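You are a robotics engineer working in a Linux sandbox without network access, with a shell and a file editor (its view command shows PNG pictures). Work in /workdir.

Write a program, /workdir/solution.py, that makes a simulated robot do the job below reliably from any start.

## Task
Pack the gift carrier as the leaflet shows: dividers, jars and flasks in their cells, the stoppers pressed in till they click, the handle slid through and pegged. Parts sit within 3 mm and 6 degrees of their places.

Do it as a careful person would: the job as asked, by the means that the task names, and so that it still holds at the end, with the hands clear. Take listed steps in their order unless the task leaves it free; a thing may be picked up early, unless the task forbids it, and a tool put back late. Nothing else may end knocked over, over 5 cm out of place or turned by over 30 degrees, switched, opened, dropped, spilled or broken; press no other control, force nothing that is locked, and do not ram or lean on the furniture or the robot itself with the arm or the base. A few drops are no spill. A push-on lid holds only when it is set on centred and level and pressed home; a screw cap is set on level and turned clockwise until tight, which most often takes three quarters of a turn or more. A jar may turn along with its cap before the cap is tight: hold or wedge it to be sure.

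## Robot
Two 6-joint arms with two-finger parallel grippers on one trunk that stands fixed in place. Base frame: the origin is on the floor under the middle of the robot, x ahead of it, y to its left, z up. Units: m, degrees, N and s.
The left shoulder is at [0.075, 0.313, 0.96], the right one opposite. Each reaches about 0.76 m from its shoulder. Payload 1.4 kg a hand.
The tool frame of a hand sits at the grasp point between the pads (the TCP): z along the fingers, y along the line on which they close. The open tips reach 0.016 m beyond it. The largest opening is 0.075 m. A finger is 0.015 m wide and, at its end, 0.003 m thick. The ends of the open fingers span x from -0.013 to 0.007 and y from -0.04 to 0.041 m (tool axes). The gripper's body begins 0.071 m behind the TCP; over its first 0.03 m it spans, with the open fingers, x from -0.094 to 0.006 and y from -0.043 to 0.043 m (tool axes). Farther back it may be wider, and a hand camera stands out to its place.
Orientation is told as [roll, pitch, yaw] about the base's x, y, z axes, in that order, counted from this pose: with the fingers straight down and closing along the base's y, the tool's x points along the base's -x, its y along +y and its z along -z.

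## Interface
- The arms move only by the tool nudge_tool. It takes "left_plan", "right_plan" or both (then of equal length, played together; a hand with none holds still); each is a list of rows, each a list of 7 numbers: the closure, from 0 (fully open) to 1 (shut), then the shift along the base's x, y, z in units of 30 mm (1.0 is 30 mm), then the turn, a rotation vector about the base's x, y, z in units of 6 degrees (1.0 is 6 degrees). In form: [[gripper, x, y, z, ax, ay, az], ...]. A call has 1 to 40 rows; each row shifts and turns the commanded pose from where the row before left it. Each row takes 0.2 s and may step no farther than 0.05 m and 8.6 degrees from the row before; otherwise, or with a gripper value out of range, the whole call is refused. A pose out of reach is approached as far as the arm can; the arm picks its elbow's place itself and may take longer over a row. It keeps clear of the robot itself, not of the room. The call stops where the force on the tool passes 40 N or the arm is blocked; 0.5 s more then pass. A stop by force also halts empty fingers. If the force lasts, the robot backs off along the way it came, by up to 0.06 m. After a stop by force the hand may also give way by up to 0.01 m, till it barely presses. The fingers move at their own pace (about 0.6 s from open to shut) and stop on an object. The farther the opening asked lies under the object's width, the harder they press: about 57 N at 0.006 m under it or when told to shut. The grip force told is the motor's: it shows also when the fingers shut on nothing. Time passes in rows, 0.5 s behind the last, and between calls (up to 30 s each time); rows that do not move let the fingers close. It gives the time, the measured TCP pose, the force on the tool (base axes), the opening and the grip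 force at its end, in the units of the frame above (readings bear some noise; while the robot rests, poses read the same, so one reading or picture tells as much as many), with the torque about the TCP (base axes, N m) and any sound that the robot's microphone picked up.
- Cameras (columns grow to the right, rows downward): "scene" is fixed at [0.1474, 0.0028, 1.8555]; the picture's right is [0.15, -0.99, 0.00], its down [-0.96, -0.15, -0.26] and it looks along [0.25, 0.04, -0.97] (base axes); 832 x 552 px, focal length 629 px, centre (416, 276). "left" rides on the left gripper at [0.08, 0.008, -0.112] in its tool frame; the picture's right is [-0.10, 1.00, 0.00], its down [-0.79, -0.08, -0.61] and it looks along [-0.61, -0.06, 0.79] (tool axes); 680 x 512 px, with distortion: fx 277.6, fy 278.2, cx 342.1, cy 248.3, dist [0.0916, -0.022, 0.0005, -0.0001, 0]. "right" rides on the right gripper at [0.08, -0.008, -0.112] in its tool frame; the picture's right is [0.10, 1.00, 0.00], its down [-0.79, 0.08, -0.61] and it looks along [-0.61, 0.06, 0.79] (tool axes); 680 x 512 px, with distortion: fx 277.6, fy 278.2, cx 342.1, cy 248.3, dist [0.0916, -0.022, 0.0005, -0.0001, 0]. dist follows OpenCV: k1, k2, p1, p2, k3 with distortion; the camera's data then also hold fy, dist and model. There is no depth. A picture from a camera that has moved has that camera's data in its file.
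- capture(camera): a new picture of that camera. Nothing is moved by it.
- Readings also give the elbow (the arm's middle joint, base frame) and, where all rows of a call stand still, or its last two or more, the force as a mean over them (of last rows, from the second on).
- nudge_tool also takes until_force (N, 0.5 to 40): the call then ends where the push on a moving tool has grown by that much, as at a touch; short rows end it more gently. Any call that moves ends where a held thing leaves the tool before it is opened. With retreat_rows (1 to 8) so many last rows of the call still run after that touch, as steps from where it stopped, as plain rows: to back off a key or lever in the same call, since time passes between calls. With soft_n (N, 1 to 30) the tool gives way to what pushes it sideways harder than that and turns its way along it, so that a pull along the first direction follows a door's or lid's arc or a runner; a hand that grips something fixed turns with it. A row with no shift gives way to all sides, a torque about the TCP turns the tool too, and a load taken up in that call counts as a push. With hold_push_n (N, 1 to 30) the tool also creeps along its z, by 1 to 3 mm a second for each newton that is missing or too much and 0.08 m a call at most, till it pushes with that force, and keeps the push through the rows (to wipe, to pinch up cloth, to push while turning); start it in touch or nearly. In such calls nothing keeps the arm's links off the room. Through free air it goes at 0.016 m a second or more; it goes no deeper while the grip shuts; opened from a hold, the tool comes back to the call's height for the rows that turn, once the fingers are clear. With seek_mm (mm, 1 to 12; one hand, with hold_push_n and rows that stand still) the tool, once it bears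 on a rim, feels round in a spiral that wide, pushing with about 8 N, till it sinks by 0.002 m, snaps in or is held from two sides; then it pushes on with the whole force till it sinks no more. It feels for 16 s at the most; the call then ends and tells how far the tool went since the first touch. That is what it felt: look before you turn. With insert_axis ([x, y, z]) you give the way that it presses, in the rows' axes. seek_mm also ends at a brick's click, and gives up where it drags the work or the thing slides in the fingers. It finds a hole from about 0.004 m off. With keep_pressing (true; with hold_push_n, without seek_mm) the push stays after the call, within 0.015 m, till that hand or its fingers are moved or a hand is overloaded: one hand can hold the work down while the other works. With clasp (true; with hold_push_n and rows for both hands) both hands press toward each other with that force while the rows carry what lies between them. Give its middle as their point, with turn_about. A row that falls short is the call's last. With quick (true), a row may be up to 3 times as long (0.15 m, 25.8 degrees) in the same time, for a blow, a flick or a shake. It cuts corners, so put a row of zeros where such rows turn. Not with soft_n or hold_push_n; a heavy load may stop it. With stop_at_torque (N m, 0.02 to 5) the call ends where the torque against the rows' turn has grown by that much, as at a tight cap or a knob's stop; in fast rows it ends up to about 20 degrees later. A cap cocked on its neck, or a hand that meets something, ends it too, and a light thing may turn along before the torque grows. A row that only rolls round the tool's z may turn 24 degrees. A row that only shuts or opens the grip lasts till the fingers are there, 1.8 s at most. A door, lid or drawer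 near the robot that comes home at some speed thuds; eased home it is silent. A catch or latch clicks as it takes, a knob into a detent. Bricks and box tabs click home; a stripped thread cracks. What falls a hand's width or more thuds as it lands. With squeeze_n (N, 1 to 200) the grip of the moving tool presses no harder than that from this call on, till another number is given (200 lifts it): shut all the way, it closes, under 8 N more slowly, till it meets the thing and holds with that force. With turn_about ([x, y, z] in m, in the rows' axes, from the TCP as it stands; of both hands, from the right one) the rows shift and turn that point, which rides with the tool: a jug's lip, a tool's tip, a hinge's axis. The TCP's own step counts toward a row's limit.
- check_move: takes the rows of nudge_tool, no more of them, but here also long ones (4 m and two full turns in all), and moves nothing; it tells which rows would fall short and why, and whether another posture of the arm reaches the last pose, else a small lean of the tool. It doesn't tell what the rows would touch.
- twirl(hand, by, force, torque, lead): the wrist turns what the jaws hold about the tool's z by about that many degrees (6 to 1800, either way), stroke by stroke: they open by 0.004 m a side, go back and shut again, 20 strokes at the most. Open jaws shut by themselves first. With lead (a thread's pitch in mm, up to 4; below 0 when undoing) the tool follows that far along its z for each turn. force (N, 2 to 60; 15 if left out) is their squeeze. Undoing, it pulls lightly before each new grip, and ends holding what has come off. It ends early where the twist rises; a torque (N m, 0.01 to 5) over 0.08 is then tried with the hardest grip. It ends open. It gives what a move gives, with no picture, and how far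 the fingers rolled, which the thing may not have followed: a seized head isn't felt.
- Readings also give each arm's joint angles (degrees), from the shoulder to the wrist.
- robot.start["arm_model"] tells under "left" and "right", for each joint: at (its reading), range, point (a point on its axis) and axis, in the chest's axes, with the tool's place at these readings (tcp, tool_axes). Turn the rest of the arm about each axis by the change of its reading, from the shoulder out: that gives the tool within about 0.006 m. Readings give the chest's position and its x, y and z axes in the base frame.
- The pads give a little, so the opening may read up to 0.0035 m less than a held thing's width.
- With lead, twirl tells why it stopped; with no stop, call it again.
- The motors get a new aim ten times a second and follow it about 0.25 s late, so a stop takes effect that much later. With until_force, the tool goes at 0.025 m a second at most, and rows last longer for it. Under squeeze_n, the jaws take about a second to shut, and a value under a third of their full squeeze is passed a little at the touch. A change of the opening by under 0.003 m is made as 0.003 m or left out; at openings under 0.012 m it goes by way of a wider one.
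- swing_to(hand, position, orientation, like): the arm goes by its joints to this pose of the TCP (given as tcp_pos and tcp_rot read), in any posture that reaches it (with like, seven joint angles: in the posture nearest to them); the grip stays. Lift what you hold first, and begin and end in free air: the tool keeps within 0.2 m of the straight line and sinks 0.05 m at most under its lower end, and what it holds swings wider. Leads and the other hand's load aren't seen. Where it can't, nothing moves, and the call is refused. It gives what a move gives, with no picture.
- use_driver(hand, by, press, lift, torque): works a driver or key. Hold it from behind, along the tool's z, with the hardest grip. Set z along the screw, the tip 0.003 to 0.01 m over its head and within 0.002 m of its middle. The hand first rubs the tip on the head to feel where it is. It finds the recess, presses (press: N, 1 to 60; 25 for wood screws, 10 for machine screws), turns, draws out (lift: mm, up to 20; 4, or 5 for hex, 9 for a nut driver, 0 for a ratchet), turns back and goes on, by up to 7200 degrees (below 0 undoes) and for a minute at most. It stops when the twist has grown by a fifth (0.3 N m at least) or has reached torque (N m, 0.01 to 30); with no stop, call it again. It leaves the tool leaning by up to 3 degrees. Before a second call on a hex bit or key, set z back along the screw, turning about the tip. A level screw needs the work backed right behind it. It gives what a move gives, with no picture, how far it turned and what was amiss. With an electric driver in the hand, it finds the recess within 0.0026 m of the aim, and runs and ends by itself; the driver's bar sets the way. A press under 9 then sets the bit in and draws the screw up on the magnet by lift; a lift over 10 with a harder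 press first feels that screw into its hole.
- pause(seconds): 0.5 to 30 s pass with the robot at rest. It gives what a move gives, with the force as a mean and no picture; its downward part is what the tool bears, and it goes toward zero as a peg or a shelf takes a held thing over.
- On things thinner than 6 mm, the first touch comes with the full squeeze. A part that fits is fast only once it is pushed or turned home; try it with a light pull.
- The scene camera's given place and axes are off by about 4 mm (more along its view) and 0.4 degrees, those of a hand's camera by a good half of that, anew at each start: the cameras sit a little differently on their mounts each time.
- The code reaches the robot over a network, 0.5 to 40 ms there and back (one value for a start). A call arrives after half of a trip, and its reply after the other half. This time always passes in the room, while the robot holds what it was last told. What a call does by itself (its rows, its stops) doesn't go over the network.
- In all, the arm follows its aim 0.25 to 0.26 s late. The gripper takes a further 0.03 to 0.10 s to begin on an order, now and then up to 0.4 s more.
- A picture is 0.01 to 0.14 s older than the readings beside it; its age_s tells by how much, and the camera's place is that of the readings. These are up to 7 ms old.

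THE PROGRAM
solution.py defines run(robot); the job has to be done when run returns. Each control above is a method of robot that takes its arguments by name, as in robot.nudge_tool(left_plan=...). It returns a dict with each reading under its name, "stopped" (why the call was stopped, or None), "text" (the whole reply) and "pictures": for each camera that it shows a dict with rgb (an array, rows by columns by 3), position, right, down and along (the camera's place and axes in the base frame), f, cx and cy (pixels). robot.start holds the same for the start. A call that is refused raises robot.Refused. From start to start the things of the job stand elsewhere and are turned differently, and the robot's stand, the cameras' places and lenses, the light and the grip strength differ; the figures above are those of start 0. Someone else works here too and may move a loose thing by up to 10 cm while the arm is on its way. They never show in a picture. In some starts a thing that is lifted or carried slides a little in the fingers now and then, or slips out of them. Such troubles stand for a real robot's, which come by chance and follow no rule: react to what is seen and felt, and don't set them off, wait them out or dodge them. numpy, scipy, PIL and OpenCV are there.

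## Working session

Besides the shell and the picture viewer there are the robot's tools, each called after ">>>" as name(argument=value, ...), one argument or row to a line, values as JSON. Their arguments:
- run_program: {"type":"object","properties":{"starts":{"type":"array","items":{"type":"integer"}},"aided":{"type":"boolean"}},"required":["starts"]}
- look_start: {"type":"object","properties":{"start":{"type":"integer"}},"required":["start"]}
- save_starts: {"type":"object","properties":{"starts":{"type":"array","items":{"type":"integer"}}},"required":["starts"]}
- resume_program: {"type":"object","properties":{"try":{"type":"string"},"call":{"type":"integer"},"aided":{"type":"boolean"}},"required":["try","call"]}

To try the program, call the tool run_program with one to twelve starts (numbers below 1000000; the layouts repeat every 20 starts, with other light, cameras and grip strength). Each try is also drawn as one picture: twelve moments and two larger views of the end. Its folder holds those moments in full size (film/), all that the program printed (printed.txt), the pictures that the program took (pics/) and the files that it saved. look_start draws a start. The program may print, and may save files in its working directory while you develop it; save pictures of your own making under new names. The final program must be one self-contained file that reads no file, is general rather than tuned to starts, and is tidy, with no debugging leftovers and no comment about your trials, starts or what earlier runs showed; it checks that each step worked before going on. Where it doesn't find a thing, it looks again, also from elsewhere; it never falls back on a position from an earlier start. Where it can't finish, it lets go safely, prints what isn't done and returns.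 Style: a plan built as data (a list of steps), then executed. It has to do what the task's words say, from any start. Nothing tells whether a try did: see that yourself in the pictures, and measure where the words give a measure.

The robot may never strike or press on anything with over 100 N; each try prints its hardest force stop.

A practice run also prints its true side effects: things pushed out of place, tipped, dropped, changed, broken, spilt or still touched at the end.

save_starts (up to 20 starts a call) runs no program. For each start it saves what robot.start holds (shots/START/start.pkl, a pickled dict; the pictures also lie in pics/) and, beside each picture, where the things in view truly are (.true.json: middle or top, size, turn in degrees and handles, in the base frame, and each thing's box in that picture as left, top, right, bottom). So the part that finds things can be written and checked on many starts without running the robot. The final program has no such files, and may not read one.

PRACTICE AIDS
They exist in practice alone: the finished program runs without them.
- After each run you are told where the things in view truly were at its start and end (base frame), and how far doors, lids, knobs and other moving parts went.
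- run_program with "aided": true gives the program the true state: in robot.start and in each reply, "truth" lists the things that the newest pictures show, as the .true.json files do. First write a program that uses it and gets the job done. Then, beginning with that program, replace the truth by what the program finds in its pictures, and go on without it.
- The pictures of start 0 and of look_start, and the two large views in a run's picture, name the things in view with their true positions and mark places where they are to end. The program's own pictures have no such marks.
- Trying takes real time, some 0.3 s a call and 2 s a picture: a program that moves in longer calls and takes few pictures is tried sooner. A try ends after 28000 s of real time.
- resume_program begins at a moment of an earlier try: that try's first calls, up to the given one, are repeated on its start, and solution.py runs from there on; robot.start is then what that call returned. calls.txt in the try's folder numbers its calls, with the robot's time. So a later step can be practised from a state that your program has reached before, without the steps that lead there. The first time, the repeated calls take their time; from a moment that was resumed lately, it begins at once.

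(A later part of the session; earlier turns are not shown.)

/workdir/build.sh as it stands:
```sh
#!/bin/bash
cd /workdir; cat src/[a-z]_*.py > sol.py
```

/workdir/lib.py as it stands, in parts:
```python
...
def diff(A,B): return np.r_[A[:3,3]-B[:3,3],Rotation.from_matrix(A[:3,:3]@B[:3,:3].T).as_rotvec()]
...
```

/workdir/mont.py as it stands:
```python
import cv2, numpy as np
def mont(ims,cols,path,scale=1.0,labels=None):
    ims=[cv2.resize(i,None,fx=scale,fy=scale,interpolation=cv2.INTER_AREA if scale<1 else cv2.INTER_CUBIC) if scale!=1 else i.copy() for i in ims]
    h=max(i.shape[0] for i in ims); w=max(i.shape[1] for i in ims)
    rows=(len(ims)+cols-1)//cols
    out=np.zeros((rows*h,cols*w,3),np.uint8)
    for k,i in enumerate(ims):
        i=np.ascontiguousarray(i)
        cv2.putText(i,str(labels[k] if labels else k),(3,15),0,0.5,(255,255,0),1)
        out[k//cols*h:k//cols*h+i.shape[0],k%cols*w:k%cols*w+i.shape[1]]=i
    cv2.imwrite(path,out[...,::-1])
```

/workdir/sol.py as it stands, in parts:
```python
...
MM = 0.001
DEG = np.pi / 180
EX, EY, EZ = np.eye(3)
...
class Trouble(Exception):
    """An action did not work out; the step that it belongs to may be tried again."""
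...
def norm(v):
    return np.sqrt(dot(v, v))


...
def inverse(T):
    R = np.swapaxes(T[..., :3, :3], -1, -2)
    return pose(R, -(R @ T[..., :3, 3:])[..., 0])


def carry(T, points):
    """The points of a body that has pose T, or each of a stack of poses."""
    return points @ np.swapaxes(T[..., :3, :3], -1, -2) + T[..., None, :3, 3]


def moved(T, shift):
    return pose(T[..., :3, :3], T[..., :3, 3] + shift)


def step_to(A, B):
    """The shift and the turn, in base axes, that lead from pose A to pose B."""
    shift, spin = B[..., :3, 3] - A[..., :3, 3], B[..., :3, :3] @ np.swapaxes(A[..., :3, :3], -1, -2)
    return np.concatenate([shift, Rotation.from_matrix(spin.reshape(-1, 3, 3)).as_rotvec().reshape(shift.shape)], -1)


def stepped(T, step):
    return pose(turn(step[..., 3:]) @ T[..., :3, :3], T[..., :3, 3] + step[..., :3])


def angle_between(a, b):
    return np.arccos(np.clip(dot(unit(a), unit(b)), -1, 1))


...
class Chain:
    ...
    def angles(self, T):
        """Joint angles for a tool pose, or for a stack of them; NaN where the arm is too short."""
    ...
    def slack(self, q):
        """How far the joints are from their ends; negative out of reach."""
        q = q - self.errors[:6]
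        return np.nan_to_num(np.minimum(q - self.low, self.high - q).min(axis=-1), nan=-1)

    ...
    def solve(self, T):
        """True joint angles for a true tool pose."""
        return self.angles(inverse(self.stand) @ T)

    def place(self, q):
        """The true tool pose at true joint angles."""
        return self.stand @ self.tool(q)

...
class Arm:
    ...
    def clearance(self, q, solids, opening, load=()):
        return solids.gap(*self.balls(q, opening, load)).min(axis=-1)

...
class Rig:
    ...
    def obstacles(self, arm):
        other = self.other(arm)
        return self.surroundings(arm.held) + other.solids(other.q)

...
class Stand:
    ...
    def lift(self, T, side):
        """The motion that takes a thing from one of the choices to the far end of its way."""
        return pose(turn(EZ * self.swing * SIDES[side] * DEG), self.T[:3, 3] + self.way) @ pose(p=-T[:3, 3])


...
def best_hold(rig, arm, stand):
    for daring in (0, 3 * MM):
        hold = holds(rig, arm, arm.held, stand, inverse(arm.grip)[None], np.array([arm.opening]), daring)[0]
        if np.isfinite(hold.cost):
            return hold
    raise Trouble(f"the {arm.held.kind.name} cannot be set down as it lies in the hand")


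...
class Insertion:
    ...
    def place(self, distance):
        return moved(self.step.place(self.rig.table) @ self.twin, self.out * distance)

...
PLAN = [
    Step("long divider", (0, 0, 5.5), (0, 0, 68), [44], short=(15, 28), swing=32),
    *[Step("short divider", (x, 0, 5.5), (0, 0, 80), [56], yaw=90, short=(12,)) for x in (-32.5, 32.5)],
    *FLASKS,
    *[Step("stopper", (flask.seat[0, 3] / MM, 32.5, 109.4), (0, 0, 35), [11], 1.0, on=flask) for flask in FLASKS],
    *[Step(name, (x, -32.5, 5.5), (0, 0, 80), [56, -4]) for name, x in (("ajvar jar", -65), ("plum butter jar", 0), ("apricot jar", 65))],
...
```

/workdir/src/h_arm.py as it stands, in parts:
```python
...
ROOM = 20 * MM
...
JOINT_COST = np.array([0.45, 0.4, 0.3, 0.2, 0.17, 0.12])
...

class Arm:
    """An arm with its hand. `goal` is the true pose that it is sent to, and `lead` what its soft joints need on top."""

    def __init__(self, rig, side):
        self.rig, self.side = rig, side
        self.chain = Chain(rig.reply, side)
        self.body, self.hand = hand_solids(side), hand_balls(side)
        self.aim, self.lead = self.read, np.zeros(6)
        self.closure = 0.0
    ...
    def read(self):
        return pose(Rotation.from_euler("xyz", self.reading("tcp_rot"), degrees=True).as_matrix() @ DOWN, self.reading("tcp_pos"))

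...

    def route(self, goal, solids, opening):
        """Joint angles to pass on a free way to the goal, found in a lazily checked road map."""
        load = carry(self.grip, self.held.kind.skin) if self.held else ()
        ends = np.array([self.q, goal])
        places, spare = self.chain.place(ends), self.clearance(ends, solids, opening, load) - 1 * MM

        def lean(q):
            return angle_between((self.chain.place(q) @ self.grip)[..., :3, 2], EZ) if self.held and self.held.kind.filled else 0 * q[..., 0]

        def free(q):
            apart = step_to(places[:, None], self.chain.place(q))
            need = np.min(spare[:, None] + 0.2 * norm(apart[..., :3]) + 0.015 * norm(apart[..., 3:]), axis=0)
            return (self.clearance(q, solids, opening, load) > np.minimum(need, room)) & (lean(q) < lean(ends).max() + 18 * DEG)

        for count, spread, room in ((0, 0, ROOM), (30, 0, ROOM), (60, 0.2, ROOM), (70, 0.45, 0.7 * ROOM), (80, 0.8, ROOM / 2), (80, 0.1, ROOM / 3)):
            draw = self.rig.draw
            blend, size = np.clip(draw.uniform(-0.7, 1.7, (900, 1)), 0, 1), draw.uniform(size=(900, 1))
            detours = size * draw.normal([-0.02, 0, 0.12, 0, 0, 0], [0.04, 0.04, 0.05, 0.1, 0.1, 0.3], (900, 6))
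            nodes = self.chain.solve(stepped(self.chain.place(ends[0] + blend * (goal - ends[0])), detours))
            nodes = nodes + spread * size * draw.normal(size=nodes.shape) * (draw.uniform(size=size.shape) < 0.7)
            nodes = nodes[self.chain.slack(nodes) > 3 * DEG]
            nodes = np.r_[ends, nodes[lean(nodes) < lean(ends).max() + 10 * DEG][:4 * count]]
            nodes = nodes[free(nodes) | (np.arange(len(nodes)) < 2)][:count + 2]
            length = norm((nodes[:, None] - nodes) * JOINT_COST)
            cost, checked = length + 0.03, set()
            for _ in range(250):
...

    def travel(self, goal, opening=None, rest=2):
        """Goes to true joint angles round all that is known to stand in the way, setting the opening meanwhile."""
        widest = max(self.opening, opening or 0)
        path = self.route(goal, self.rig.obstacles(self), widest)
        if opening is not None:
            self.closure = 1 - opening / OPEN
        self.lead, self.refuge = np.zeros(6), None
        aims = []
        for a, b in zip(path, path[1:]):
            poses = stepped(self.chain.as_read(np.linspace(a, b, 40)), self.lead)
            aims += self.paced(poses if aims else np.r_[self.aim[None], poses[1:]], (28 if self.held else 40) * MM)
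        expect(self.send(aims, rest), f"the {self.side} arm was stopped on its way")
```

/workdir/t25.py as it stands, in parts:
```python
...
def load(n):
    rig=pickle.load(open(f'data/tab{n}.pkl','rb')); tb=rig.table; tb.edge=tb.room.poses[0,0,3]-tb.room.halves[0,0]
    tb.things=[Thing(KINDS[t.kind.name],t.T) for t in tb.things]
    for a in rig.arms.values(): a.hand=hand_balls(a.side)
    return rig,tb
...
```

```bash
cd /workdir; cat runs/018_start18/dev.txt | cut -c1-230
```

```text
 284 STEP 6 stopper
 284  pick stopper left at 333.2 511.2 784.2 up 1.00 grip -5.0 0.0 30.9 lean -28 tilt 25 cost 0.4 play 7.5
 286    fit stopper l 0.82 n83 d 0.6 0.6 -0.5 2.8 -1.4 0.0
 292    creep l  2.1/1 2.0/1 1.2/-1 0.9/0 0.4/1 0.7/-1 lead 1.4 2.6 0.3 F -3.1 -2.8 1.5
 293    opening 23.5 51.0
 298    fit carrier lr 0.73 n466 d -1.6 -0.4 -0.0 0.0 -0.0 -0.2
 298    fit flask lr 0.56 n274 d -1.0 -0.9 -0.3 0.1 0.3 0.0
 298    fit stopper lr 0.85 n79 d -0.2 1.6 1.6 -0.6 -0.2 -0.0
 302    creep l  2.2/1 0.6/2 0.9/1 0.2/0 lead 1.0 -1.4 -1.8 F 0.3 0.1 2.2
 305    creep l G 0.5/0 0.4/1 0.8/-0 lead 1.0 -1.4 -2.1 F -1.6 1.3 1.6
 306    creep l G 0.4/0 lead 1.0 -1.4 -2.2 F 0.1 1.6 2.8
 312    send l {} -> None ['heard: snap'] F -1.0 2.7 21.7
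 313    press -1.8,2.2/-1/-10N -1.3,1.6/-1/-13N -1.3,1.6/-2/-12N -2.0,1.5/-3/-17N -1.8,2.3/-3/-20N -0.6,1.5/-5/-22N F -5.5 4.1 -3.6
 317    fit carrier lr 0.66 n469 d 2.1 -0.2 -0.1 0.0 -0.0 -0.1
 317    fit stopper lr 0.82 n170 d -0.1 1.1 -0.7 -1.3 -1.0 -0.0
 318 done 6 call 318 t 484 real 52 mine 1.3 -0.5 -0.2 | true 1.6 -0.7 0.1 tilt 0
 318 STEP 7 stopper
 318  pick stopper left at 335.0 376.5 785.1 up 1.00 grip -2.3 0.0 31.8 lean -14 tilt 11 cost 0.7 play 7.5
 320    fit stopper l 0.81 n69 d 1.2 0.6 0.3 2.4 -0.1 0.0
 326    creep l  1.1/1 0.8/1 1.0/-0 0.5/1 0.8/1 0.4/-0 lead 0.5 1.4 -1.2 F -0.6 -0.9 1.5
 327    opening 23.5 50.7
 332    fit carrier lr 0.57 n679 d -1.8 -0.1 0.0 -0.0 0.0 0.2
 332    fit flask lr 0.57 n246 d -0.0 -0.3 -0.0 -0.2 0.0 0.0
 332    fit stopper lr 0.83 n83 d 0.2 0.2 -0.0 -0.9 -1.3 -0.0
 336    creep l  1.2/2 1.4/1 0.9/1 0.6/1 lead -0.2 -2.5 -2.2 F -2.0 0.6 0.7
 339    creep l G 0.5/-0 0.7/1 0.6/0 lead -0.2 -2.5 -2.5 F -0.6 0.6 2.7
 340    creep l G 0.7/0 lead -0.2 -2.5 -2.7 F 1.1 -0.2 1.6
 344    send l {} -> None ['heard: snap'] F -4.2 2.7 19.0
 345    press 0.1,0.1/-1/-10N -0.2,-0.3/-2/-15N 0.2,0.3/-2/-18N -0.7,-1.0/-3/-19N F -5.9 3.4 -2.6
 349    fit carrier lr 0.57 n688 d -0.7 -1.5 0.2 -0.0 -0.0 0.3
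 349    fit stopper lr 0.77 n159 d -0.2 0.2 -0.3 -0.4 -1.0 -0.0
 350 done 7 call 350 t 530 real 99 mine 0.3 0.7 -0.3 | true 0.6 1.5 0.1 tilt 0
 350 STEP 8 stopper
 350  pick stopper left at 336.2 251.3 783.7 up 1.00 grip -2.3 0.0 31.8 lean -14 tilt 13 cost 0.2 play 7.5
 352    fit stopper l 0.84 n77 d 1.3 -0.3 -0.2 -0.8 -1.2 0.0
 358    creep l  1.4/1 1.0/0 0.9/1 1.1/-1 1.4/-0 0.2/-1 lead 0.3 0.2 -0.4 F -0.2 0.0 1.9
 359    opening 23.5 51.1
 364    fit carrier lr 0.69 n610 d 0.5 0.7 -0.1 -0.0 -0.0 -0.3
 364    fit flask lr 0.54 n225 d -0.0 -0.7 0.8 -0.1 0.2 0.0
 364    fit stopper lr 0.84 n75 d -0.6 0.4 2.2 -0.6 -0.2 0.0
 368    creep l  2.0/1 1.7/0 0.5/1 0.8/0 lead 0.4 -2.9 -0.7 F -0.1 -0.5 1.5
 371    creep l G 0.9/0 0.7/-1 0.4/0 lead 0.4 -3.0 -0.7 F 0.1 0.9 1.2
 372    creep l G 0.5/1 lead 0.5 -3.0 -1.3 F -0.5 0.1 2.5
 376    send l {} -> None ['heard: snap'] F -3.6 1.5 18.4
 377    press 0.1,0.4/-1/-7N -0.0,0.1/-2/-14N -0.1,-0.1/-3/-19N -0.3,-0.2/-4/-18N F -4.9 3.3 -2.1
 381    fit carrier lr 0.69 n614 d 0.2 0.2 0.1 -0.0 0.0 0.0
 381    fit stopper lr 0.70 n163 d -0.2 0.0 -0.1 -1.0 -1.0 0.0
 382 done 8 call 382 t 574 real 149 mine 0.7 -0.2 0.3 | true 0.6 0.6 0.1 tilt 0
 382 STEP 9 ajvar jar
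 382  pick ajvar jar left at 438.0 291.9 818.1 up 1.00 grip -0.4 0.0 97.0 lean -7 tilt 7 cost 0.1 play 7.5
 384    fit ajvar jar l 0.76 n170 d 0.1 0.8 -0.3 0.1 0.4 -0.0
 390    creep l  0.8/2 0.5/1 0.6/1 0.9/-1 0.9/0 0.5/1 lead 0.1 -0.7 -2.0 F -0.5 -0.7 2.2
 391    opening 44.9 50.8
 392 Traceback (most recent call last):
  File "/workdir/harness.py", line 94, in run
    else: sol.pack(rig,PLAN[k])
          ~~~~~~~~^^^^^^^^^^^^^
  File "/workdir/sol.py", line 1910, in pack
    Insertion(rig, fetch(rig, thing, step.stand(table)), step).perform()
    ~~~~~~~~~^^^^^^^^^^^^^^^^^^^^^^^^^^^^^^^^^^^^^^^^^^^^^^^^^
  File "/workdir/sol.py", line 1779, in __init__
    self.hold = hover(rig, arm, stand)
                ~~~~~^^^^^^^^^^^^^^^^^
  File "/workdir/sol.py", line 1712, in hover
    arm.travel(arm.chain.solve(stand.lift(hold.T, arm.side) @ hold.T @ inverse(arm.grip)))
    ~~~~~~~~~~^^^^^^^^^^^^^^^^^^^^^^^^^^^^^^^^^^^^^^^^^^^^^^^^^^^^^^^^^^^^^^^^^^^^^^^^^^^^
  File "/workdir/sol.py", line 1135, in travel
    path = self.route(goal, self.rig.obstacles(self), widest)
  File "/workdir/sol.py", line 1130, in route
    raise Trouble(f"no free way for the {self.side} arm")
sol.Trouble: no free way for the left arm
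```

```bash
cd /workdir; cat t30.py; cat > t32.py <<'E'
import pickle,sys,harness,time
from sol import *
np.set_printoptions(precision=1,suppress=True,linewidth=200)
rig,k,n=pickle.load(open(sys.argv[1]+'/ck99.pkl','rb'))
step=PLAN[int(sys.argv[2])]
arm=[a for a in rig.arms.values() if a.held][0]
stand=step.stand(rig.table); hold=best_hold(rig,arm,stand)
goal=arm.chain.solve(stand.lift(hold.T,arm.side)@hold.T@inverse(arm.grip))
print('q',arm.q/DEG,'goal',goal/DEG,hold.cost)
sol_=rig.obstacles(arm); load=carry(arm.grip,arm.held.kind.skin)
ends=np.array([arm.q,goal]); print('spare',arm.clearance(ends,sol_,arm.opening,load)*1000)
for e in ends:
    T=arm.chain.place(e); print(T[:3,3]*1000)
    for h in (5,10,20,30,50,70,100,130):
        q=arm.chain.solve(moved(T,h*MM*EZ)); print(h,'%.1f'%(arm.clearance(q[None],sol_,arm.opening,load)[0]*1000),'%.0f'%(arm.chain.slack(q)/DEG),end=' | ')
    print()
E
OMP_NUM_THREADS=1 python t32.py runs/018_start18 9
```

```text
from harness import *
import sys
np.set_printoptions(precision=1,suppress=True,linewidth=200)
for d,k in (('runs/014_start3',3),('runs/014_start8',3),('runs/014_start16',0)):
    rig,_,_=pickle.load(open(d+'/ck%d.pkl'%k,'rb')); L=pickle.load(open(d+'/log.pkl','rb')); step=PLAN[k]; tb=rig.table
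    th=min([t for t in tb.of(step.kind) if not t.step],key=lambda e:e.T[0,3]+.1*(e.T[2,2]<.9)); goal=step.stand(tb); arm,g,h,st=first_leg(rig,th,goal)
    for l in L: rig.reply[l['side']+'_tcp_pos']=l['read'][:3,3]; rig.reply[l['side']+'_tcp_rot']=Rotation.from_matrix(l['read'][:3,:3]@DOWN.T).as_euler('xyz',degrees=True)
    rig.reply[arm.side+'_opening']=th.kind.widths[g]; arm.held=th; arm.grip=inverse(th.kind.grips[g]); th.T=arm.T@arm.grip
    hold=best_hold(rig,arm,goal); q=arm.chain.solve(goal.lift(hold.T,arm.side)@hold.T@inverse(arm.grip)); load=carry(arm.grip,th.kind.skin)
    print(arm.q/DEG,q/DEG,th.T[:3,3]*1000); qs=np.linspace(arm.q,q,20); print(arm.clearance(qs,rig.obstacles(arm),arm.opening,load)*1000)
    print(angle_between((arm.chain.place(qs)@arm.grip)[:,:3,2],EZ)/DEG); print((arm.chain.place(qs)@arm.grip)[:,2,3]*1000)
    pickle.dump((rig,arm.side,q),open('data/route%s.pkl'%d[-2:],'wb'))
    for i in range(4):
        t=time.time()
        try: print(len(arm.route(q,rig.obstacles(arm),arm.opening)),time.time()-t)
        except Trouble: print('no',time.time()-t)
q [ -0.2 -60.2  71.3  72.9   0.4  -1.4] goal [-33.8 -74.7  81.6  79.8  -5.9  54.1] 0.6240302924278501
spare [26.6  5.8]
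[438.7 291.5 901.1]
5 26.6 28 | 10 26.6 27 | 20 26.7 25 | 30 26.7 23 | 50 28.6 18 | 70 30.0 14 | 100 30.0 6 | 130 30.0 -3 | 
[337.1 127.9 943.6]
5 5.8 21 | 10 5.8 20 | 20 5.8 18 | 30 5.7 16 | 50 5.7 11 | 70 5.7 6 | 100 14.6 -1 | 130 30.0 -10 | 
```

```bash
cd /workdir; cat fake.py; echo ----; cat t25.py; echo ----; cat t26.py; echo ----; cat dev.py; ls data runs
```

```text
"""development only: a robot that follows its rows exactly"""
from dev import *
class Fake:
    Refused=RuntimeError
    def __init__(s,n):
        s.start=pickle.load(open(f'/workdir/shots/{n}/start.pkl','rb')); s.r={k:v for k,v in s.start.items()}; s.r['stopped']=None; s.n=0
        s.T={h:pose(rpy(*s.r[h+'_tcp_rot']),s.r[h+'_tcp_pos']) for h in SIDES}; s.ch={h:Chain(s.start,h) for h in SIDES}
    def nudge_tool(s,**k):
        s.r=dict(s.r); s.n+=1
        for h in SIDES:
            rows=k.get(h+'_plan')
            if not rows: continue
            assert 1<=len(rows)<=40
            for r in rows:
                d=np.array(r[1:])*np.repeat([.03,6*DEG],3); assert norm(d[:3])<.05 and norm(d[3:])<8.6*DEG and 0<=r[0]<=1,r
                s.T[h]=stepped(s.T[h],d); c=s.ch[h]
                if c.slack(c.angles(s.T[h])+c.errors[:6])<-1*DEG: print('FAKE: out of range',c.angles(s.T[h])/DEG)
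            s.r['time']+=.2*len(rows)+.5
            s.r[h+'_tcp_pos']=s.T[h][:3,3].tolist(); s.r[h+'_tcp_rot']=Rotation.from_matrix(s.T[h][:3,:3]@DOWN.T).as_euler('xyz',degrees=True).tolist(); s.r[h+'_opening']=OPEN*(1-r[0])
        return s.r
    def capture(s,camera):
        p=dict(s.start['pictures'][camera])
        if camera in s.T:
            C=s.T[camera]@s.ch[camera].given_mount; p.update(position=C[:3,3],right=C[:3,0],down=C[:3,1],along=C[:3,2])
        return dict(pictures={camera:p})
if __name__=='__main__':
    f=Fake(0); rig=Rig(f); t=time.time(); V=rig.tour(); print(time.time()-t,f.n,f.r['time'])
----
from dev import *
import sys
def P(x,y,z,yaw=0): return pose(turn(EZ*yaw*DEG),np.array([x,y,z])*MM)
STEPS=[('long divider',P(0,0,5),(0,0,56),(15,28))]+[('short divider',P(x,0,5,90),(0,0,68),(12,)) for x in(-32.5,32.5)]+[('flask',P(x,32.5,5),(0,0,68),()) for x in(65,0,-65)]+[('stopper',P(x,32.5,107),(0,0,25),(5,)) for x in(65,0,-65)]
STEPS+=[(k,P(x,-32.5,5),(0,0,68),()) for k,x in(('apricot jar',65),('plum butter jar',0),('ajvar jar',-65))]+[('handle',P(0,0,141),(250,0,0),())]+[('peg',P(x,0,134.3),(0,0,36),(7,13)) for x in(-116,116)]
def load(n):
    rig=pickle.load(open(f'data/tab{n}.pkl','rb')); tb=rig.table; tb.edge=tb.room.poses[0,0,3]-tb.room.halves[0,0]
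    tb.things=[Thing(KINDS[t.kind.name],t.T) for t in tb.things]
    for a in rig.arms.values(): a.hand=hand_balls(a.side)
    return rig,tb
def tilt(T): return angle_between(T[:3,2],-EZ)/DEG
if __name__=='__main__':
  for n in map(int,sys.argv[1:]):
    rig,tb=load(n); car=tb.of(KINDS['carrier'])[0]; t0=time.time(); B=berth_for_carrier(rig,car); out=[]
    if B is not None: car.T=B
    for name,seat,way,short in STEPS:
        goal=Stand(car.T@seat,car.T[:3,:3]@np.array(way)*MM,short=short,swing=22*("long" in name))
        th=min((t for t in tb.of(KINDS[name]) if t.step is None),key=lambda t:norm(t.T[:3,3]-car.T[:3,3])); s=name[:2]; worst=0
        try:
            for k in range(4):
                a,g,h,st=first_leg(rig,th,goal); G=th.kind.grips[g]; h2=min((holds(rig,a,th,st,G[None],th.kind.widths[g:g+1],d)[0] for d in(0,.003)),key=lambda h:h.cost)
                s+=('>' if k else '')+a.side[0].upper()+'%.0f(%.0f)/%.0f(%.0f)'%(tilt(h.T@G),h.cost,tilt(h2.T@G),h2.cost); th.T=st.T; worst=max(worst,h.cost,h2.cost,9*k)
                if st is goal: break
        except Trouble: s+='!!!'; worst=9
        th.T=goal.T; th.step=1
        if worst>2.5: out.append(s)
    print(n,'%.0fs'%(time.time()-t0),*out,flush=True)
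----
from t25 import *
def show(rig,th,st):
    k=th.kind
    for a in rig.arms.values():
        c,T=prospects(rig,a,th,st); lean=np.arctan2(-k.grips[:,0,2],-k.grips[:,2,2])/DEG
        print('  ',a.side,' '.join('%.0f:%.1f'%(l,c[abs(lean-l)<1].min()) for l in np.unique(lean.round()) if c[abs(lean-l)<1].min()<99))
def why(rig,th,a):
    k=th.kind; P=(th.T@k.twins@k.grips[:,None]).reshape(-1,4,4); P=P[P[:,2,2]<-.5]; q=a.chain.solve(P); ok=a.chain.slack(q)>2*DEG; q=q[ok]; P=P[ok]; print('reach',ok.sum())
    tb=rig.table; b=a.balls(q,np.full(len(q),k.widths[0]+14*MM))
    G=np.array([s.gap(*b).min(-1) for s in (TRUNK,Solids(tb.room.poses[:1],tb.room.halves[:1],[False]),tb.fittings,tb.solids(th),th.solids)]).T*1000
    for i in np.argsort(-G.min(1))[:4]: print(G[i].round(1),tilt(P[i]).round(),(q[i]/DEG).round())
if __name__=='__main__':
    rig,tb=load(10); th=[t for t in tb.of(KINDS['stopper']) if t.T[2,2]<.9][0]; why(rig,th,rig.arms['left']); print(tb.edge,tb.boards[0][:3,3])
    rig,tb=load(1); th=[t for t in tb.of(KINDS['peg']) if t.T[2,2]<.9][0]; why(rig,th,rig.arms['right']); print(inverse(tb.boards[1])@th.T)
    rig,tb=load(4); car=tb.of(KINDS['carrier'])[0]; car.T=berth_for_carrier(rig,car)
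    for name,seat,way,short in STEPS[:-2]:
        th=[t for t in tb.of(KINDS[name]) if t.seat is None][0]; th.seat=seat; th.T=car.T@seat
    th=tb.of(KINDS['peg'])[0]; name,seat,way,short=STEPS[-2]; show(rig,th,Stand(car.T@seat,np.array(way)*MM,short))
    print(list(free_spots(rig,th,9)))
    S=list(stopovers(rig,th)); 
    for st,_ in S[24:36:3]: print(st.T[:3,3],st.T[:3,2]); show(rig,th,st)
----
import pickle,time
from sol import *
from mont import mont
np.set_printoptions(precision=2,suppress=True,linewidth=200)
def rpy(r,p,y): return Rotation.from_euler('xyz',[r,p,y],degrees=True).as_matrix()@DOWN
U=np.array([1000]*3+[1/DEG]*3)
def loadlog(path):
    D=pickle.load(open(path,'rb')); chains={h:Chain(D['start'],h) for h in SIDES}; V=[]
    for l in D['log']:
        h=l['cam']
        if h=='scene': v=View(h,l['pic'])
        else:
            v=View(h,l['pic'],None,l['read'][h+'_opening'])
            v.read=pose(v.T[:3,:3]@chains[h].given_mount[:3,:3].T,l['read'][h+'_tcp_pos'])
        v.tag=l['tag']; v.all=l['read']; V.append(v)
    return D,chains,V
def ortho(v,T,xr,yr,s=8,grid=10,gamma=0.8):
    """picture of the plane z=0 of frame T; x to the right, y up (mm)"""
    xs=np.arange(xr[0],xr[1],1/s)+.5/s; ys=np.arange(yr[1],yr[0],-1/s)-.5/s
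    P=np.stack([*np.meshgrid(xs,ys),np.zeros((len(ys),len(xs)))],-1)*MM
    uv=v.project(P@T[:3,:3].T+T[:3,3]).astype(np.float32)
    im=cv2.remap(v.rgb,uv,None,cv2.INTER_CUBIC); im=(255*(im/255.)**gamma).astype(np.uint8)
    o=im.copy()
    for x in np.arange(np.ceil(xr[0]/grid)*grid,xr[1],grid):
        u=int((x-xr[0])*s); cv2.line(o,(u,0),(u,len(ys)),(0,255,255),1); cv2.putText(im,'%d'%x,(u+1,len(ys)-3),0,.35,(255,255,255),1)
    for y in np.arange(np.ceil(yr[0]/grid)*grid,yr[1],grid):
        u=int((yr[1]-y)*s); cv2.line(o,(0,u),(len(xs),u),(0,255,255),1); cv2.putText(im,'%d'%y,(1,u-1),0,.35,(255,255,255),1)
    return cv2.addWeighted(im,.75,o,.25,0)
def plane(T,o,x,y): return T@pose(np.stack([x,y,np.cross(x,y)],1),np.array(o)*MM)
def tpose(t):
    c=np.array(t['centre']); c[2]=t['foot_top_z'][0]; return pose(turn(EZ*t['yaw']*DEG),c)
def overlay(v,items,s=3,pad=15,others=Solids(),crop=True,flip=True,gamma=.8,box_=None):
    P=[]
    for sh,T in items:
        p,t,seen=sh.outline(carry(inverse(T),v.T[None,:3,3])[0]); p=carry(T,p[seen]); p=p[in_sight(v,p,others+sh.opaque.at(T))]; P.append(v.project(p))
    A=np.concatenate(P)
    lo,hi=(np.maximum(A.min(0)-pad,0).astype(int),np.minimum(A.max(0)+pad,v.size).astype(int)) if len(A) and crop else (np.array([0,0]),v.size)
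    if box_ is not None: s=min(box_/(hi-lo).max(),8)
    im=cv2.resize(v.rgb[lo[1]:hi[1],lo[0]:hi[0]],None,fx=s,fy=s,interpolation=cv2.INTER_CUBIC); im=(255*(im/255.)**gamma).astype(np.uint8)
    for k,p in enumerate(P):
        for u in ((p-lo+.5)*s-.5): cv2.circle(im,tuple((u*16).astype(int)),14,[(0,255,255),(255,255,255),(0,255,0),(255,0,255),(80,120,255)][k%5],-1,cv2.LINE_AA,4)
    return im[::-1,::-1] if flip and v.name!='scene' else im
def fitdims(make,d0,insts,V,free=None,iters=(5,3,2,2,2),vs=(.5,.12),verbose=True,others=None,centres=None):
    """joint fit of dimensions, instance poses (list of [T,ways]) and small view corrections; make(d)-> shape or list of shapes per instance"""
    d=dict(d0); keys=free or list(d); insts=[[T,w] for T,w in insts]; VT=[v.T.copy() for v in V]
    ofs=np.cumsum([len(keys)]+[w.shape[1] for _,w in insts]); n=ofs[-1]+6*len(V); tot=np.zeros(n)
    if centres is not None: tot[ofs[-1]:]=np.concatenate([step_to(c,v.T)/np.repeat([vs[0]*MM,vs[1]*DEG],3) for c,v in zip(centres,V)])
    mk=lambda d:(lambda s:s if isinstance(s,list) else [s]*len(insts))(make(d))
    for reach in iters:
        S=mk(d); SS=[]
        for k in keys:
            e=dict(d); e[k]+=1e-4; SS.append(mk(e))
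        Js=[];Wh=[];St=[]
        for vi,v in enumerate(V):
            for ii,(T,w) in enumerate(insts):
                eye=carry(inverse(T),v.T[None,:3,3])[0]; p,t,seen=S[ii].outline(eye); P=carry(T,p); t=t@T[:3,:3].T
                oth=sum([S[j].opaque.at(insts[j][0]) for j in range(len(insts))],others or Solids())
                seen&=in_sight(v,P,oth)&(abs(np.sum(unit(P-v.T[:3,3])*t,-1))<.97)
                if seen.sum()<5: continue
                P=P[seen]; px=v.project(P); nr=unit(v.project(P+1e-4*t[seen])-px)[:,::-1]*[-1,1]
                B=np.stack([np.sum((v.project(P+1e-5*a)-px)*nr,-1) for a in np.eye(3)],1)/1e-5
                J=np.zeros((len(P),n))
                for k,s2 in enumerate(SS):
                    p2=s2[ii].outline(eye)[0]
                    if len(p2)==len(p): J[:,k]=np.sum((carry(T,p2)[seen]-P)*B,1)/1e-4*2
                J[:,ofs[ii]:ofs[ii+1]]=np.c_[B,np.cross(P-T[:3,3],B)]@w
                J[:,ofs[-1]+6*vi:ofs[-1]+6*vi+6]=-np.c_[B*vs[0]*MM,np.cross(P-v.T[:3,3],B)*vs[1]*DEG]
                a,b=edge_peaks(v,px,nr,reach); Js.append(J.astype(np.float32));Wh.append(a);St.append(b)
        J=np.concatenate(Js);Wh=np.concatenate(Wh);St=np.concatenate(St); x=np.zeros(n)
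        for blur in np.linspace(reach/2,max(.7,reach/4),5):
            miss=Wh-(J@x)[:,None]; w=St*np.exp(-.5*(miss/blur)**2); pull=(w**2*miss).sum(1)/((w**2).sum(1)+1e-12); Wt=J.T*(w.max(1)*.5/blur**2)
            H=Wt@J+np.eye(n); x+=np.linalg.solve(H,Wt@pull-tot-x)
        tot+=x
        for k,key in enumerate(keys): d[key]+=2*x[k]
        for ii in range(len(insts)): insts[ii][0]=stepped(insts[ii][0],insts[ii][1]@x[ofs[ii]:ofs[ii+1]])
        for vi,v in enumerate(V): v.T=stepped(v.T,x[ofs[-1]+6*vi:][:6]*np.repeat([vs[0]*MM,vs[1]*DEG],3))
    sd=np.sqrt(np.diag(np.linalg.inv(H)))
    if verbose: print('score %.2f n %d'%(w.max(1).mean(),len(w)),' '.join('%s=%.2f(%.2f)'%(k,d[k],2*sd[i]) for i,k in enumerate(keys)))
    return d,[i[0] for i in insts]
def bestviews(V,P,n,k=2,oth=Solids(),span=None):
    sc=[]
    for v in V:
        if v.name=='scene': sc.append(0);continue
        d=v.T[:3,3]-P; pts=P[None] if span is None else span
        sc.append(in_sight(v,pts,oth).all()*max(unit(d)@n,0)/norm(d))
    return np.argsort(sc)[::-1][:k]
def orthos(V,P,xr,yr,k=2,s=8,grid=10,oth=Solids()):
    c=carry(P,np.array([[np.mean(xr),np.mean(yr),0],[xr[0]*.8+xr[1]*.2,np.mean(yr),0],[xr[0]*.2+xr[1]*.8,np.mean(yr),0]])*MM)
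    out=[]
    for i in bestviews(V,c[0],P[:3,2],k,oth,c):
        im=ortho(V[i],P,xr,yr,s=s,grid=grid); cv2.putText(im,'v%d'%i,(40,15),0,.5,(255,255,255),1); out.append(im)
    return out
def truth(n):
    import json
    out={}
    for c in('left','right','scene'):
        for t in json.load(open(f'/workdir/shots/{n}/pics/000_{c}.true.json'))['things']: out[(t['name'],tuple(t['centre']))]=t
    return list(out.values())
import glob
class Still:
    def __init__(s,start): s.start=start
def unpack(views):
    for v in views: v.rgb=cv2.imdecode(v.rgb,1); v.cache={}
    return views
def pack(views):
    out=[]
    for v in views:
        v=copy.copy(v); v.rgb=cv2.imencode('.png',v.rgb)[1]; v.free=None; v.cache={}; out.append(v)
    return out
def survey(n):
    D=pickle.load(open(sorted(glob.glob(f'/workdir/runs/00[789]_start{n}/survey.pkl'))[-1],'rb')); rig=Rig(Still(D['start'])); V=unpack(D['views'])
    for v in V: rig.mask(v)
    return rig,V
def calibrated(n,name='cal'):
    rig,V,extra=pickle.load(open(f'/workdir/data/{name}{n}.pkl','rb')); unpack(V)
    for v in V: rig.mask(v)
    return rig,V,extra
SH={'gift':CARRIER,'long':LONG_DIVIDER,'short':SHORT_DIVIDER,'carrier handle':HANDLE,'jar':JAR,'brandy':FLASK,'stopper':STOPPER,'peg':PEG}
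HT={'gift':172,'long':56,'short':56,'carrier handle':18,'jar':96,'brandy':115,'stopper':27,'peg':40}
def kname(t):
    n=t['name']
    return {'gift carrier':'carrier','long card divider':'long divider','short card divider':'short divider','carrier handle':'handle','brandy flask':'flask','flask stopper':'stopper','handle peg':'peg'}.get(n,n.replace('small ',''))
data:
cal0.pkl
cal1.pkl
cal10.pkl
cal11.pkl
cal12.pkl
cal13.pkl
cal14.pkl
cal15.pkl
cal16.pkl
cal17.pkl
cal18.pkl
cal19.pkl
cal2.pkl
cal3.pkl
cal4.pkl
cal5.pkl
cal6.pkl
cal7.pkl
cal8.pkl
cal9.pkl
cand0.pkl
cand10.pkl
col.pkl
lev0.pkl
lev1.pkl
lev10.pkl
lev11.pkl
lev12.pkl
lev13.pkl
lev14.pkl
lev15.pkl
lev16.pkl
lev17.pkl
lev18.pkl
lev19.pkl
lev2.pkl
lev3.pkl
lev4.pkl
lev5.pkl
lev6.pkl
lev7.pkl
lev8.pkl
lev9.pkl
route16.pkl
routet3.pkl
routet8.pkl
tab0.pkl
tab1.pkl
tab10.pkl
tab11.pkl
tab12.pkl
tab13.pkl
tab14.pkl
tab15.pkl
tab16.pkl
tab17.pkl
tab18.pkl
tab19.pkl
tab2.pkl
tab3.pkl
tab4.pkl
tab5.pkl
tab6.pkl
tab7.pkl
tab8.pkl
tab9.pkl

runs:
002_start0
003_start0
003_start16
004_start16
005_start16
006_start0
007_start0
008_start1
008_start10
008_start12
008_start13
008_start14
008_start15
008_start17
008_start2
008_start3
008_start6
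008_start7
008_start9
009_start11
009_start16
009_start18
009_start19
009_start4
009_start5
009_start8
010_start16
010_start18
010_start8
011_start8
012_start8
013_start8
014_start16
014_start18
014_start3
014_start8
015_start18
016_start18
017_start18
018_start18
```

```bash
cd /workdir; python - <<'E'
s=open('src/h_arm.py').read()
s=s.replace('''need = np.min(spare[:, None] + 0.2 * norm(apart[..., :3]) + 0.015 * norm(apart[..., 3:]), axis=0)
            return (self.clearance(q, solids, opening, load) > np.minimum(need, room)) &''','''need = np.min(spare[:, None] + care * (0.2 * norm(apart[..., :3]) + 0.015 * norm(apart[..., 3:])), axis=0)
            return (self.clearance(q, solids, opening, load) > np.minimum(need, care * ROOM)) &''')
s=s.replace('''for count, spread, room in ((0, 0, ROOM), (30, 0, ROOM), (60, 0.2, ROOM), (70, 0.45, 0.7 * ROOM), (80, 0.8, ROOM / 2), (80, 0.1, ROOM / 3)):''',
'''for count, spread, care in ((0, 0, 1), (40, 0, 1), (70, 0.2, 1), (80, 0.45, 0.7), (80, 0.8, 0.5), (90, 0.1, 0.3)):''')
s=s.replace('''draw.normal([-0.02, 0, 0.12, 0, 0, 0], [0.04, 0.04, 0.05, 0.1, 0.1, 0.3], (900, 6))''','''draw.normal([-0.02, 0, 0.09, 0, 0, 0], [0.06, 0.06, 0.07, 0.1, 0.1, 0.3], (900, 6))''')
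open('src/h_arm.py','w').write(s)
E
./build.sh; cat >> t32.py <<'E'
for i in range(6):
    t=time.time()
    try: p=arm.route(goal,sol_,arm.opening); print(len(p),'%.1f s'%(time.time()-t),arm.chain.place(p)[:,:3,3].round(3).tolist())
    except Trouble: print('no',time.time()-t)
E
OMP_NUM_THREADS=1 python t32.py runs/018_start18 9 | tail -6; echo '{"until":15}' > cfg.json
```

```text
no 5.255504608154297
no 5.252333164215088
no 4.935661315917969
no 4.637509107589722
no 4.634395599365234
no 4.713845729827881
```

```bash
cd /workdir; cat >> t32.py <<'E'
lean=lambda q: angle_between((arm.chain.place(q) @ arm.grip)[..., :3, 2], EZ)/DEG
print(lean(ends))
T=arm.chain.place(goal)
for d in (-EX,EY,-EY,EX):
    q=arm.chain.solve(np.array([moved(T,d*h*MM) for h in (0,2,5,10,20,40,60,80)])); print(d,arm.clearance(q,sol_,arm.opening,load)*1000, arm.chain.slack(q)/DEG)
q=np.linspace(*ends,15); print(arm.clearance(q,sol_,arm.opening,load)*1000)
E
sed -i 's/for i in range(6)/for i in range(0)/' t32.py; OMP_NUM_THREADS=1 python t32.py runs/018_start18 9 | tail -6
```

```text
[0.3 0.1]
[-1. -0. -0.] [ 5.8  7.   8.1 10.6 17.  24.6 28.6 30. ] [22.4 22.5 22.7 23.  23.4 24.2 24.8 25.2]
[0. 1. 0.] [ 5.8  4.2  2.9 -2.1 -2.9 -3.8 -0.7 14.6] [22.4 22.4 22.5 22.6 22.7 22.8 22.8 22.7]
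[-0. -1. -0.] [ 5.8  7.6 10.4 15.3 20.4 22.8 19.4 20.6] [22.4 22.4 22.3 22.2 21.9 21.2 20.3 19.1]
[1. 0. 0.] [ 5.8  5.1  5.   3.6  1.6 -8.6  5.4  0.4] [22.4 22.3 22.1 21.8 21.1 19.6 17.7 15.4]
[26.6 30.  30.  30.  30.  27.5 14.6  0.  -5.5 -4.5 -1.2 -4.1 -2.9 -3.8  5.8]
```

```bash
cd /workdir; cat >> t32.py <<'E'
self=arm; solids=sol_; opening=arm.opening
places, spare = self.chain.place(ends), self.clearance(ends, solids, opening, load) - 1 * MM
def free(q,care=1):
    apart = step_to(places[:, None], self.chain.place(q))
    need = np.min(spare[:, None] + care * (0.2 * norm(apart[..., :3]) + 0.015 * norm(apart[..., 3:])), axis=0)
    return (self.clearance(q, solids, opening, load) > np.minimum(need, care * ROOM))
draw=rig.draw
blend, size = np.clip(draw.uniform(-0.7, 1.7, (900, 1)), 0, 1), draw.uniform(size=(900, 1))
detours = size * draw.normal([-0.02, 0, 0.09, 0, 0, 0], [0.06, 0.06, 0.07, 0.1, 0.1, 0.3], (900, 6))
nodes = self.chain.solve(stepped(self.chain.place(ends[0] + blend * (goal - ends[0])), detours))
nodes = nodes[self.chain.slack(nodes) > 3 * DEG]; print(len(nodes)); nodes=nodes[lean(nodes)<10]; print(len(nodes)); t=time.time(); nodes=nodes[free(nodes)]; print(len(nodes),time.time()-t,len(load))
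for e in ends:
    ok=[free(np.linspace(e,n,int(norm((e-n)*JOINT_COST)/.007)+3)).all() for n in nodes[:150]]; print(sum(ok),np.flatnonzero(ok))
E
OMP_NUM_THREADS=1 python t32.py runs/018_start18 9 | tail -6
```

```text
720
376 0.04616498947143555 366
101 [  0   1   3   5   6   8   9  12  13  15  17  18  19  21  22  23  24  26  27  30  31  33  37  38  39  42  43  44  45  46  47  48  49  50  52  54  55  56  58  59  60  61  62  65  67  70  72  73  74
  76  79  81  82  83  84  86  87  88  89  90  92  94  96  97  98 101 102 103 104 106 107 108 110 111 113 114 115 118 122 123 124 125 126 127 128 129 130 131 133 135 136 137 138 140 141 142 143 144
 146 147 148]
33 [  2   4   7  10  11  28  29  32  34  36  40  41  51  53  63  66  68  77  78  80  91  93  95  99 100 109 112 117 120 132 139 145 149]
```

```bash
cd /workdir; python - <<'E'
s=open('src/h_arm.py').read()
old=s[s.index('    def route(self'):s.index('    def travel(self')]
new='''    def travel(self'''
s=s.replace(old,'')
s=s.replace('path = self.route(goal, self.rig.obstacles(self), widest)','path = Route(self, goal, widest).find()')
s=s.replace('''class Arm:''','''class Route:
    """The search for a free way to some joint angles. Near its ends it may be as tight as they are."""

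    def __init__(self, arm, goal, opening):
        self.arm, self.opening, self.solids, self.care = arm, opening, arm.rig.obstacles(arm), 1
        self.load = carry(arm.grip, arm.held.kind.skin) if arm.held else ()
        self.ends = np.array([arm.q, goal])
        self.places, self.spare = arm.chain.place(self.ends), arm.clearance(self.ends, self.solids, opening, self.load) - 1 * MM

    def lean(self, q):
        """How far a vessel in the hand is from upright."""
        arm = self.arm
        return angle_between((arm.chain.place(q) @ arm.grip)[:, :3, 2], EZ) if arm.held and arm.held.kind.filled else 0 * q[:, 0]

    def free(self, q):
        apart = step_to(self.places[:, None], self.arm.chain.place(q))
        need = np.min(self.spare[:, None] + self.care * (0.2 * norm(apart[..., :3]) + 0.015 * norm(apart[..., 3:])), axis=0)
        clear = self.arm.clearance(q, self.solids, self.opening, self.load) > np.minimum(need, self.care * ROOM)
        return clear & (self.lean(q) < self.lean(self.ends).max() + 18 * DEG)

    def passable(self, starts, ends):
        """For pairs of joint angles: whether the straight way from one to the other is free."""
        starts, steps = np.broadcast_arrays(starts, ends - starts)
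        lengths, clear, parts = norm(steps * JOINT_COST), np.ones(len(steps), bool), 1
        while (clear & (lengths > 0.008 * parts)).any():
            todo = clear & (lengths > 0.008 * parts)
            q = starts[todo] + steps[todo] * (np.arange(parts)[:, None, None] + 0.5) / parts
            clear[todo] = self.free(q.reshape(-1, 6)).reshape(parts, -1).all(axis=0)
            parts *= 2
        return clear

    def waypoints(self, count, spread):
        """Free joint angles, drawn from round about both ends and the way between them."""
        chain, draw, (start, goal) = self.arm.chain, self.arm.rig.draw, self.ends
        blend, size = np.clip(draw.uniform(-0.7, 1.7, (1000, 1)), 0, 1), draw.uniform(size=(1000, 1))
        detours = size * draw.normal([-0.02, 0, 0.09, 0, 0, 0], [0.06, 0.06, 0.07, 0.1, 0.1, 0.3], (1000, 6))
        q = chain.solve(stepped(chain.place(start + blend * (goal - start)), detours))
        q = q + spread * size * draw.normal(size=q.shape) * (draw.uniform(size=size.shape) < 0.7)
        q = q[chain.slack(q) > 3 * DEG]
        return q[self.free(q)][:count]

    def find(self):
        start, goal = self.ends
        if self.passable(start, goal[None])[0]:
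            return self.ends
        for count, spread, self.care in ((50, 0, 1), (120, 0.2, 1), (150, 0.45, 0.7), (150, 0.8, 0.5), (200, 0.1, 0.3), (200, 0.5, 0.1)):
            q = self.waypoints(count, spread)
            first, last = (np.r_[end[None], q[self.passable(end, q)]] for end in self.ends)
            paths = np.stack(np.broadcast_arrays(start, first[:, None], last, goal), -2).reshape(-1, 4, 6)
            lengths = norm(np.diff(paths, axis=1) * JOINT_COST)
            order = np.argsort(np.sum(lengths + 0.03 * (lengths > 0), axis=1))
            order = np.r_[order[:60], order[60::len(order) // 500 + 1]]
            for batch in np.array_split(order, len(order) // 30 + 1):
                for k in batch[self.passable(paths[batch, 1], paths[batch, 2])]:
                    return paths[k, np.r_[True, lengths[k] > 0]]
        raise Trouble(f"no free way for the {self.arm.side} arm")


class Arm:''')
open('src/h_arm.py','w').write(s)
s=open('t32.py').read()
s=s[:s.index('for i in range(0)')]+'''
for i in range(6):
    t=time.time()
    try: p=Route(arm,goal,arm.opening).find(); print(len(p),'%.1f s'%(time.time()-t),arm.chain.place(p)[:,:3,3].round(3).tolist())
    except Trouble: print('no',time.time()-t)
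'''
open('t32.py','w').write(s)
E
./build.sh; OMP_NUM_THREADS=1 python t32.py runs/018_start18 9 | tail -6
```

```text
4 0.3 s [[0.439, 0.292, 0.901], [0.352, 0.3, 0.926], [0.26, 0.153, 0.971], [0.337, 0.128, 0.944]]
4 0.1 s [[0.439, 0.292, 0.901], [0.339, 0.24, 0.974], [0.248, 0.135, 0.981], [0.337, 0.128, 0.944]]
4 0.2 s [[0.439, 0.292, 0.901], [0.309, 0.221, 0.994], [0.238, 0.086, 0.973], [0.337, 0.128, 0.944]]
4 0.3 s [[0.439, 0.292, 0.901], [0.312, 0.201, 0.959], [0.267, 0.13, 0.947], [0.337, 0.128, 0.944]]
4 0.1 s [[0.439, 0.292, 0.901], [0.302, 0.235, 0.952], [0.271, 0.133, 0.977], [0.337, 0.128, 0.944]]
4 0.1 s [[0.439, 0.292, 0.901], [0.395, 0.308, 1.056], [0.25, 0.085, 1.052], [0.337, 0.128, 0.944]]
```

>>> resume_program(
  try="018_start18",
  call=382,
  aided=true,
)

```text
start 18: the program ran to its end; ended at 587 s after 10 calls; force stops 0; side effects: none; picture: runs/019_start18/film.png
truly, at the start (base frame, m): gift carrier middle [0.434, 0.046, 0.846], turned -88.0 degrees; long card divider middle [0.543, -0.221, 0.798], turned -91.0 degrees; carrier handle middle [0.393, -0.217, 0.787], turned -91.0 degrees; small ajvar jar middle [0.442, 0.289, 0.818], turned -73.0 degrees; brandy flask middle [0.525, 0.49, 0.827], turned -96.0 degrees; small plum butter jar middle [0.405, 0.483, 0.818], turned 160.0 degrees; brandy flask middle [0.524, 0.364, 0.827], turned -93.0 degrees; small apricot jar middle [0.424, 0.369, 0.818], turned -93.0 degrees; brandy flask middle [0.52, 0.276, 0.827], turned -93.0 degrees; short card divider middle [0.493, -0.22, 0.798], turned -91.0 degrees; handle peg middle [0.312, -0.283, 0.792], turned -154.0 degrees; short card divider middle [0.445, -0.219, 0.798], turned -91.0 degrees; handle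 peg middle [0.452, -0.334, 0.777], turned -51.0 degrees; flask stopper middle [0.341, 0.248, 0.783], turned -176.0 degrees; flask stopper middle [0.339, 0.373, 0.784], turned -93.0 degrees; flask stopper middle [0.337, 0.507, 0.783], turned 43.0 degrees
truly, at the end (base frame, m): gift carrier middle [0.375, 0.06, 0.846], turned -89.0 degrees; long card divider middle [0.376, 0.06, 0.794], turned -89.0 degrees; carrier handle middle [0.393, -0.217, 0.787], turned -91.0 degrees; small ajvar jar middle [0.448, 0.29, 0.818], turned -73.0 degrees; brandy flask middle [0.407, 0.125, 0.823], turned -171.0 degrees; small plum butter jar middle [0.405, 0.483, 0.818], turned 160.0 degrees; brandy flask middle [0.409, 0.06, 0.823], turned -134.0 degrees; small apricot jar middle [0.424, 0.369, 0.818], turned -93.0 degrees; brandy flask middle [0.408, -0.006, 0.823], turned 153.0 degrees; short card divider middle [0.376, 0.028, 0.794], turned -180.0 degrees; handle peg middle [0.312, -0.282, 0.792], turned -154.0 degrees; short card divider middle [0.375, 0.093, 0.794], turned -179.0 degrees; handle peg middle [0.451, -0.332, 0.777], turned -51.0 degrees; flask stopper middle [0.407, 0.125, 0.883], turned -131.0 degrees; flask stopper middle [0.409, 0.06, 0.884], turned 161.0 degrees; flask stopper middle [0.408, -0.006, 0.883], turned -95.0 degrees
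FAILED 9 Trouble('lifting the ajvar jar: stopped in row 6 (left hand): the held thing left the tool; the commanded pose is now the measured one')
```

```bash
cd /workdir; cat runs/019_start18/dev.txt | grep -v "fit carrier" | cut -c1-200
```

```text
 382 STEP 9 ajvar jar
 382  pick ajvar jar left at 438.0 291.9 818.1 up 1.00 grip -0.4 0.0 97.0 lean -7 tilt 7 cost 0.1 play 7.5
 384    fit ajvar jar l 0.75 n170 d 0.4 0.4 -0.1 0.1 0.3 -0.0
 390    creep l  0.6/2 0.4/1 0.9/0 0.9/-0 0.2/-1 0.2/0 lead 0.8 0.6 -1.0 F -3.6 -0.3 1.0
 391    opening 44.9 51.2
 392    send l {} -> stopped in row 6 (left hand): the held thing left the tool; the commanded pose is now the measured one ['stopped in row 6 (left hand): the held thing left the tool; the commanded 
 392 Traceback (most recent call last):
  File "/workdir/harness.py", line 94, in run
    else: sol.pack(rig,PLAN[k])
          ~~~~~~~~^^^^^^^^^^^^^
  File "/workdir/sol.py", line 1927, in pack
    Insertion(rig, fetch(rig, thing, step.stand(table)), step).perform()
                   ~~~~~^^^^^^^^^^^^^^^^^^^^^^^^^^^^^^^
  File "/workdir/sol.py", line 1751, in fetch
    expect(arm.line(moved(arm.goal, thing.way_out)), f"lifting the {thing.kind.name}")
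    ~~~~~~^^^^^^^^^^^^^^^^^^^^^^^^^^^^^^^^^^^^^^^^^^^^^^^^^^^^^^^^^^^^^^^^^^^^^^^^^^^^
  File "/workdir/sol.py", line 938, in expect
    raise Trouble(f"{what}: {stopped}")
sol.Trouble: lifting the ajvar jar: stopped in row 6 (left hand): the held thing left the tool; the commanded pose is now the measured one
```

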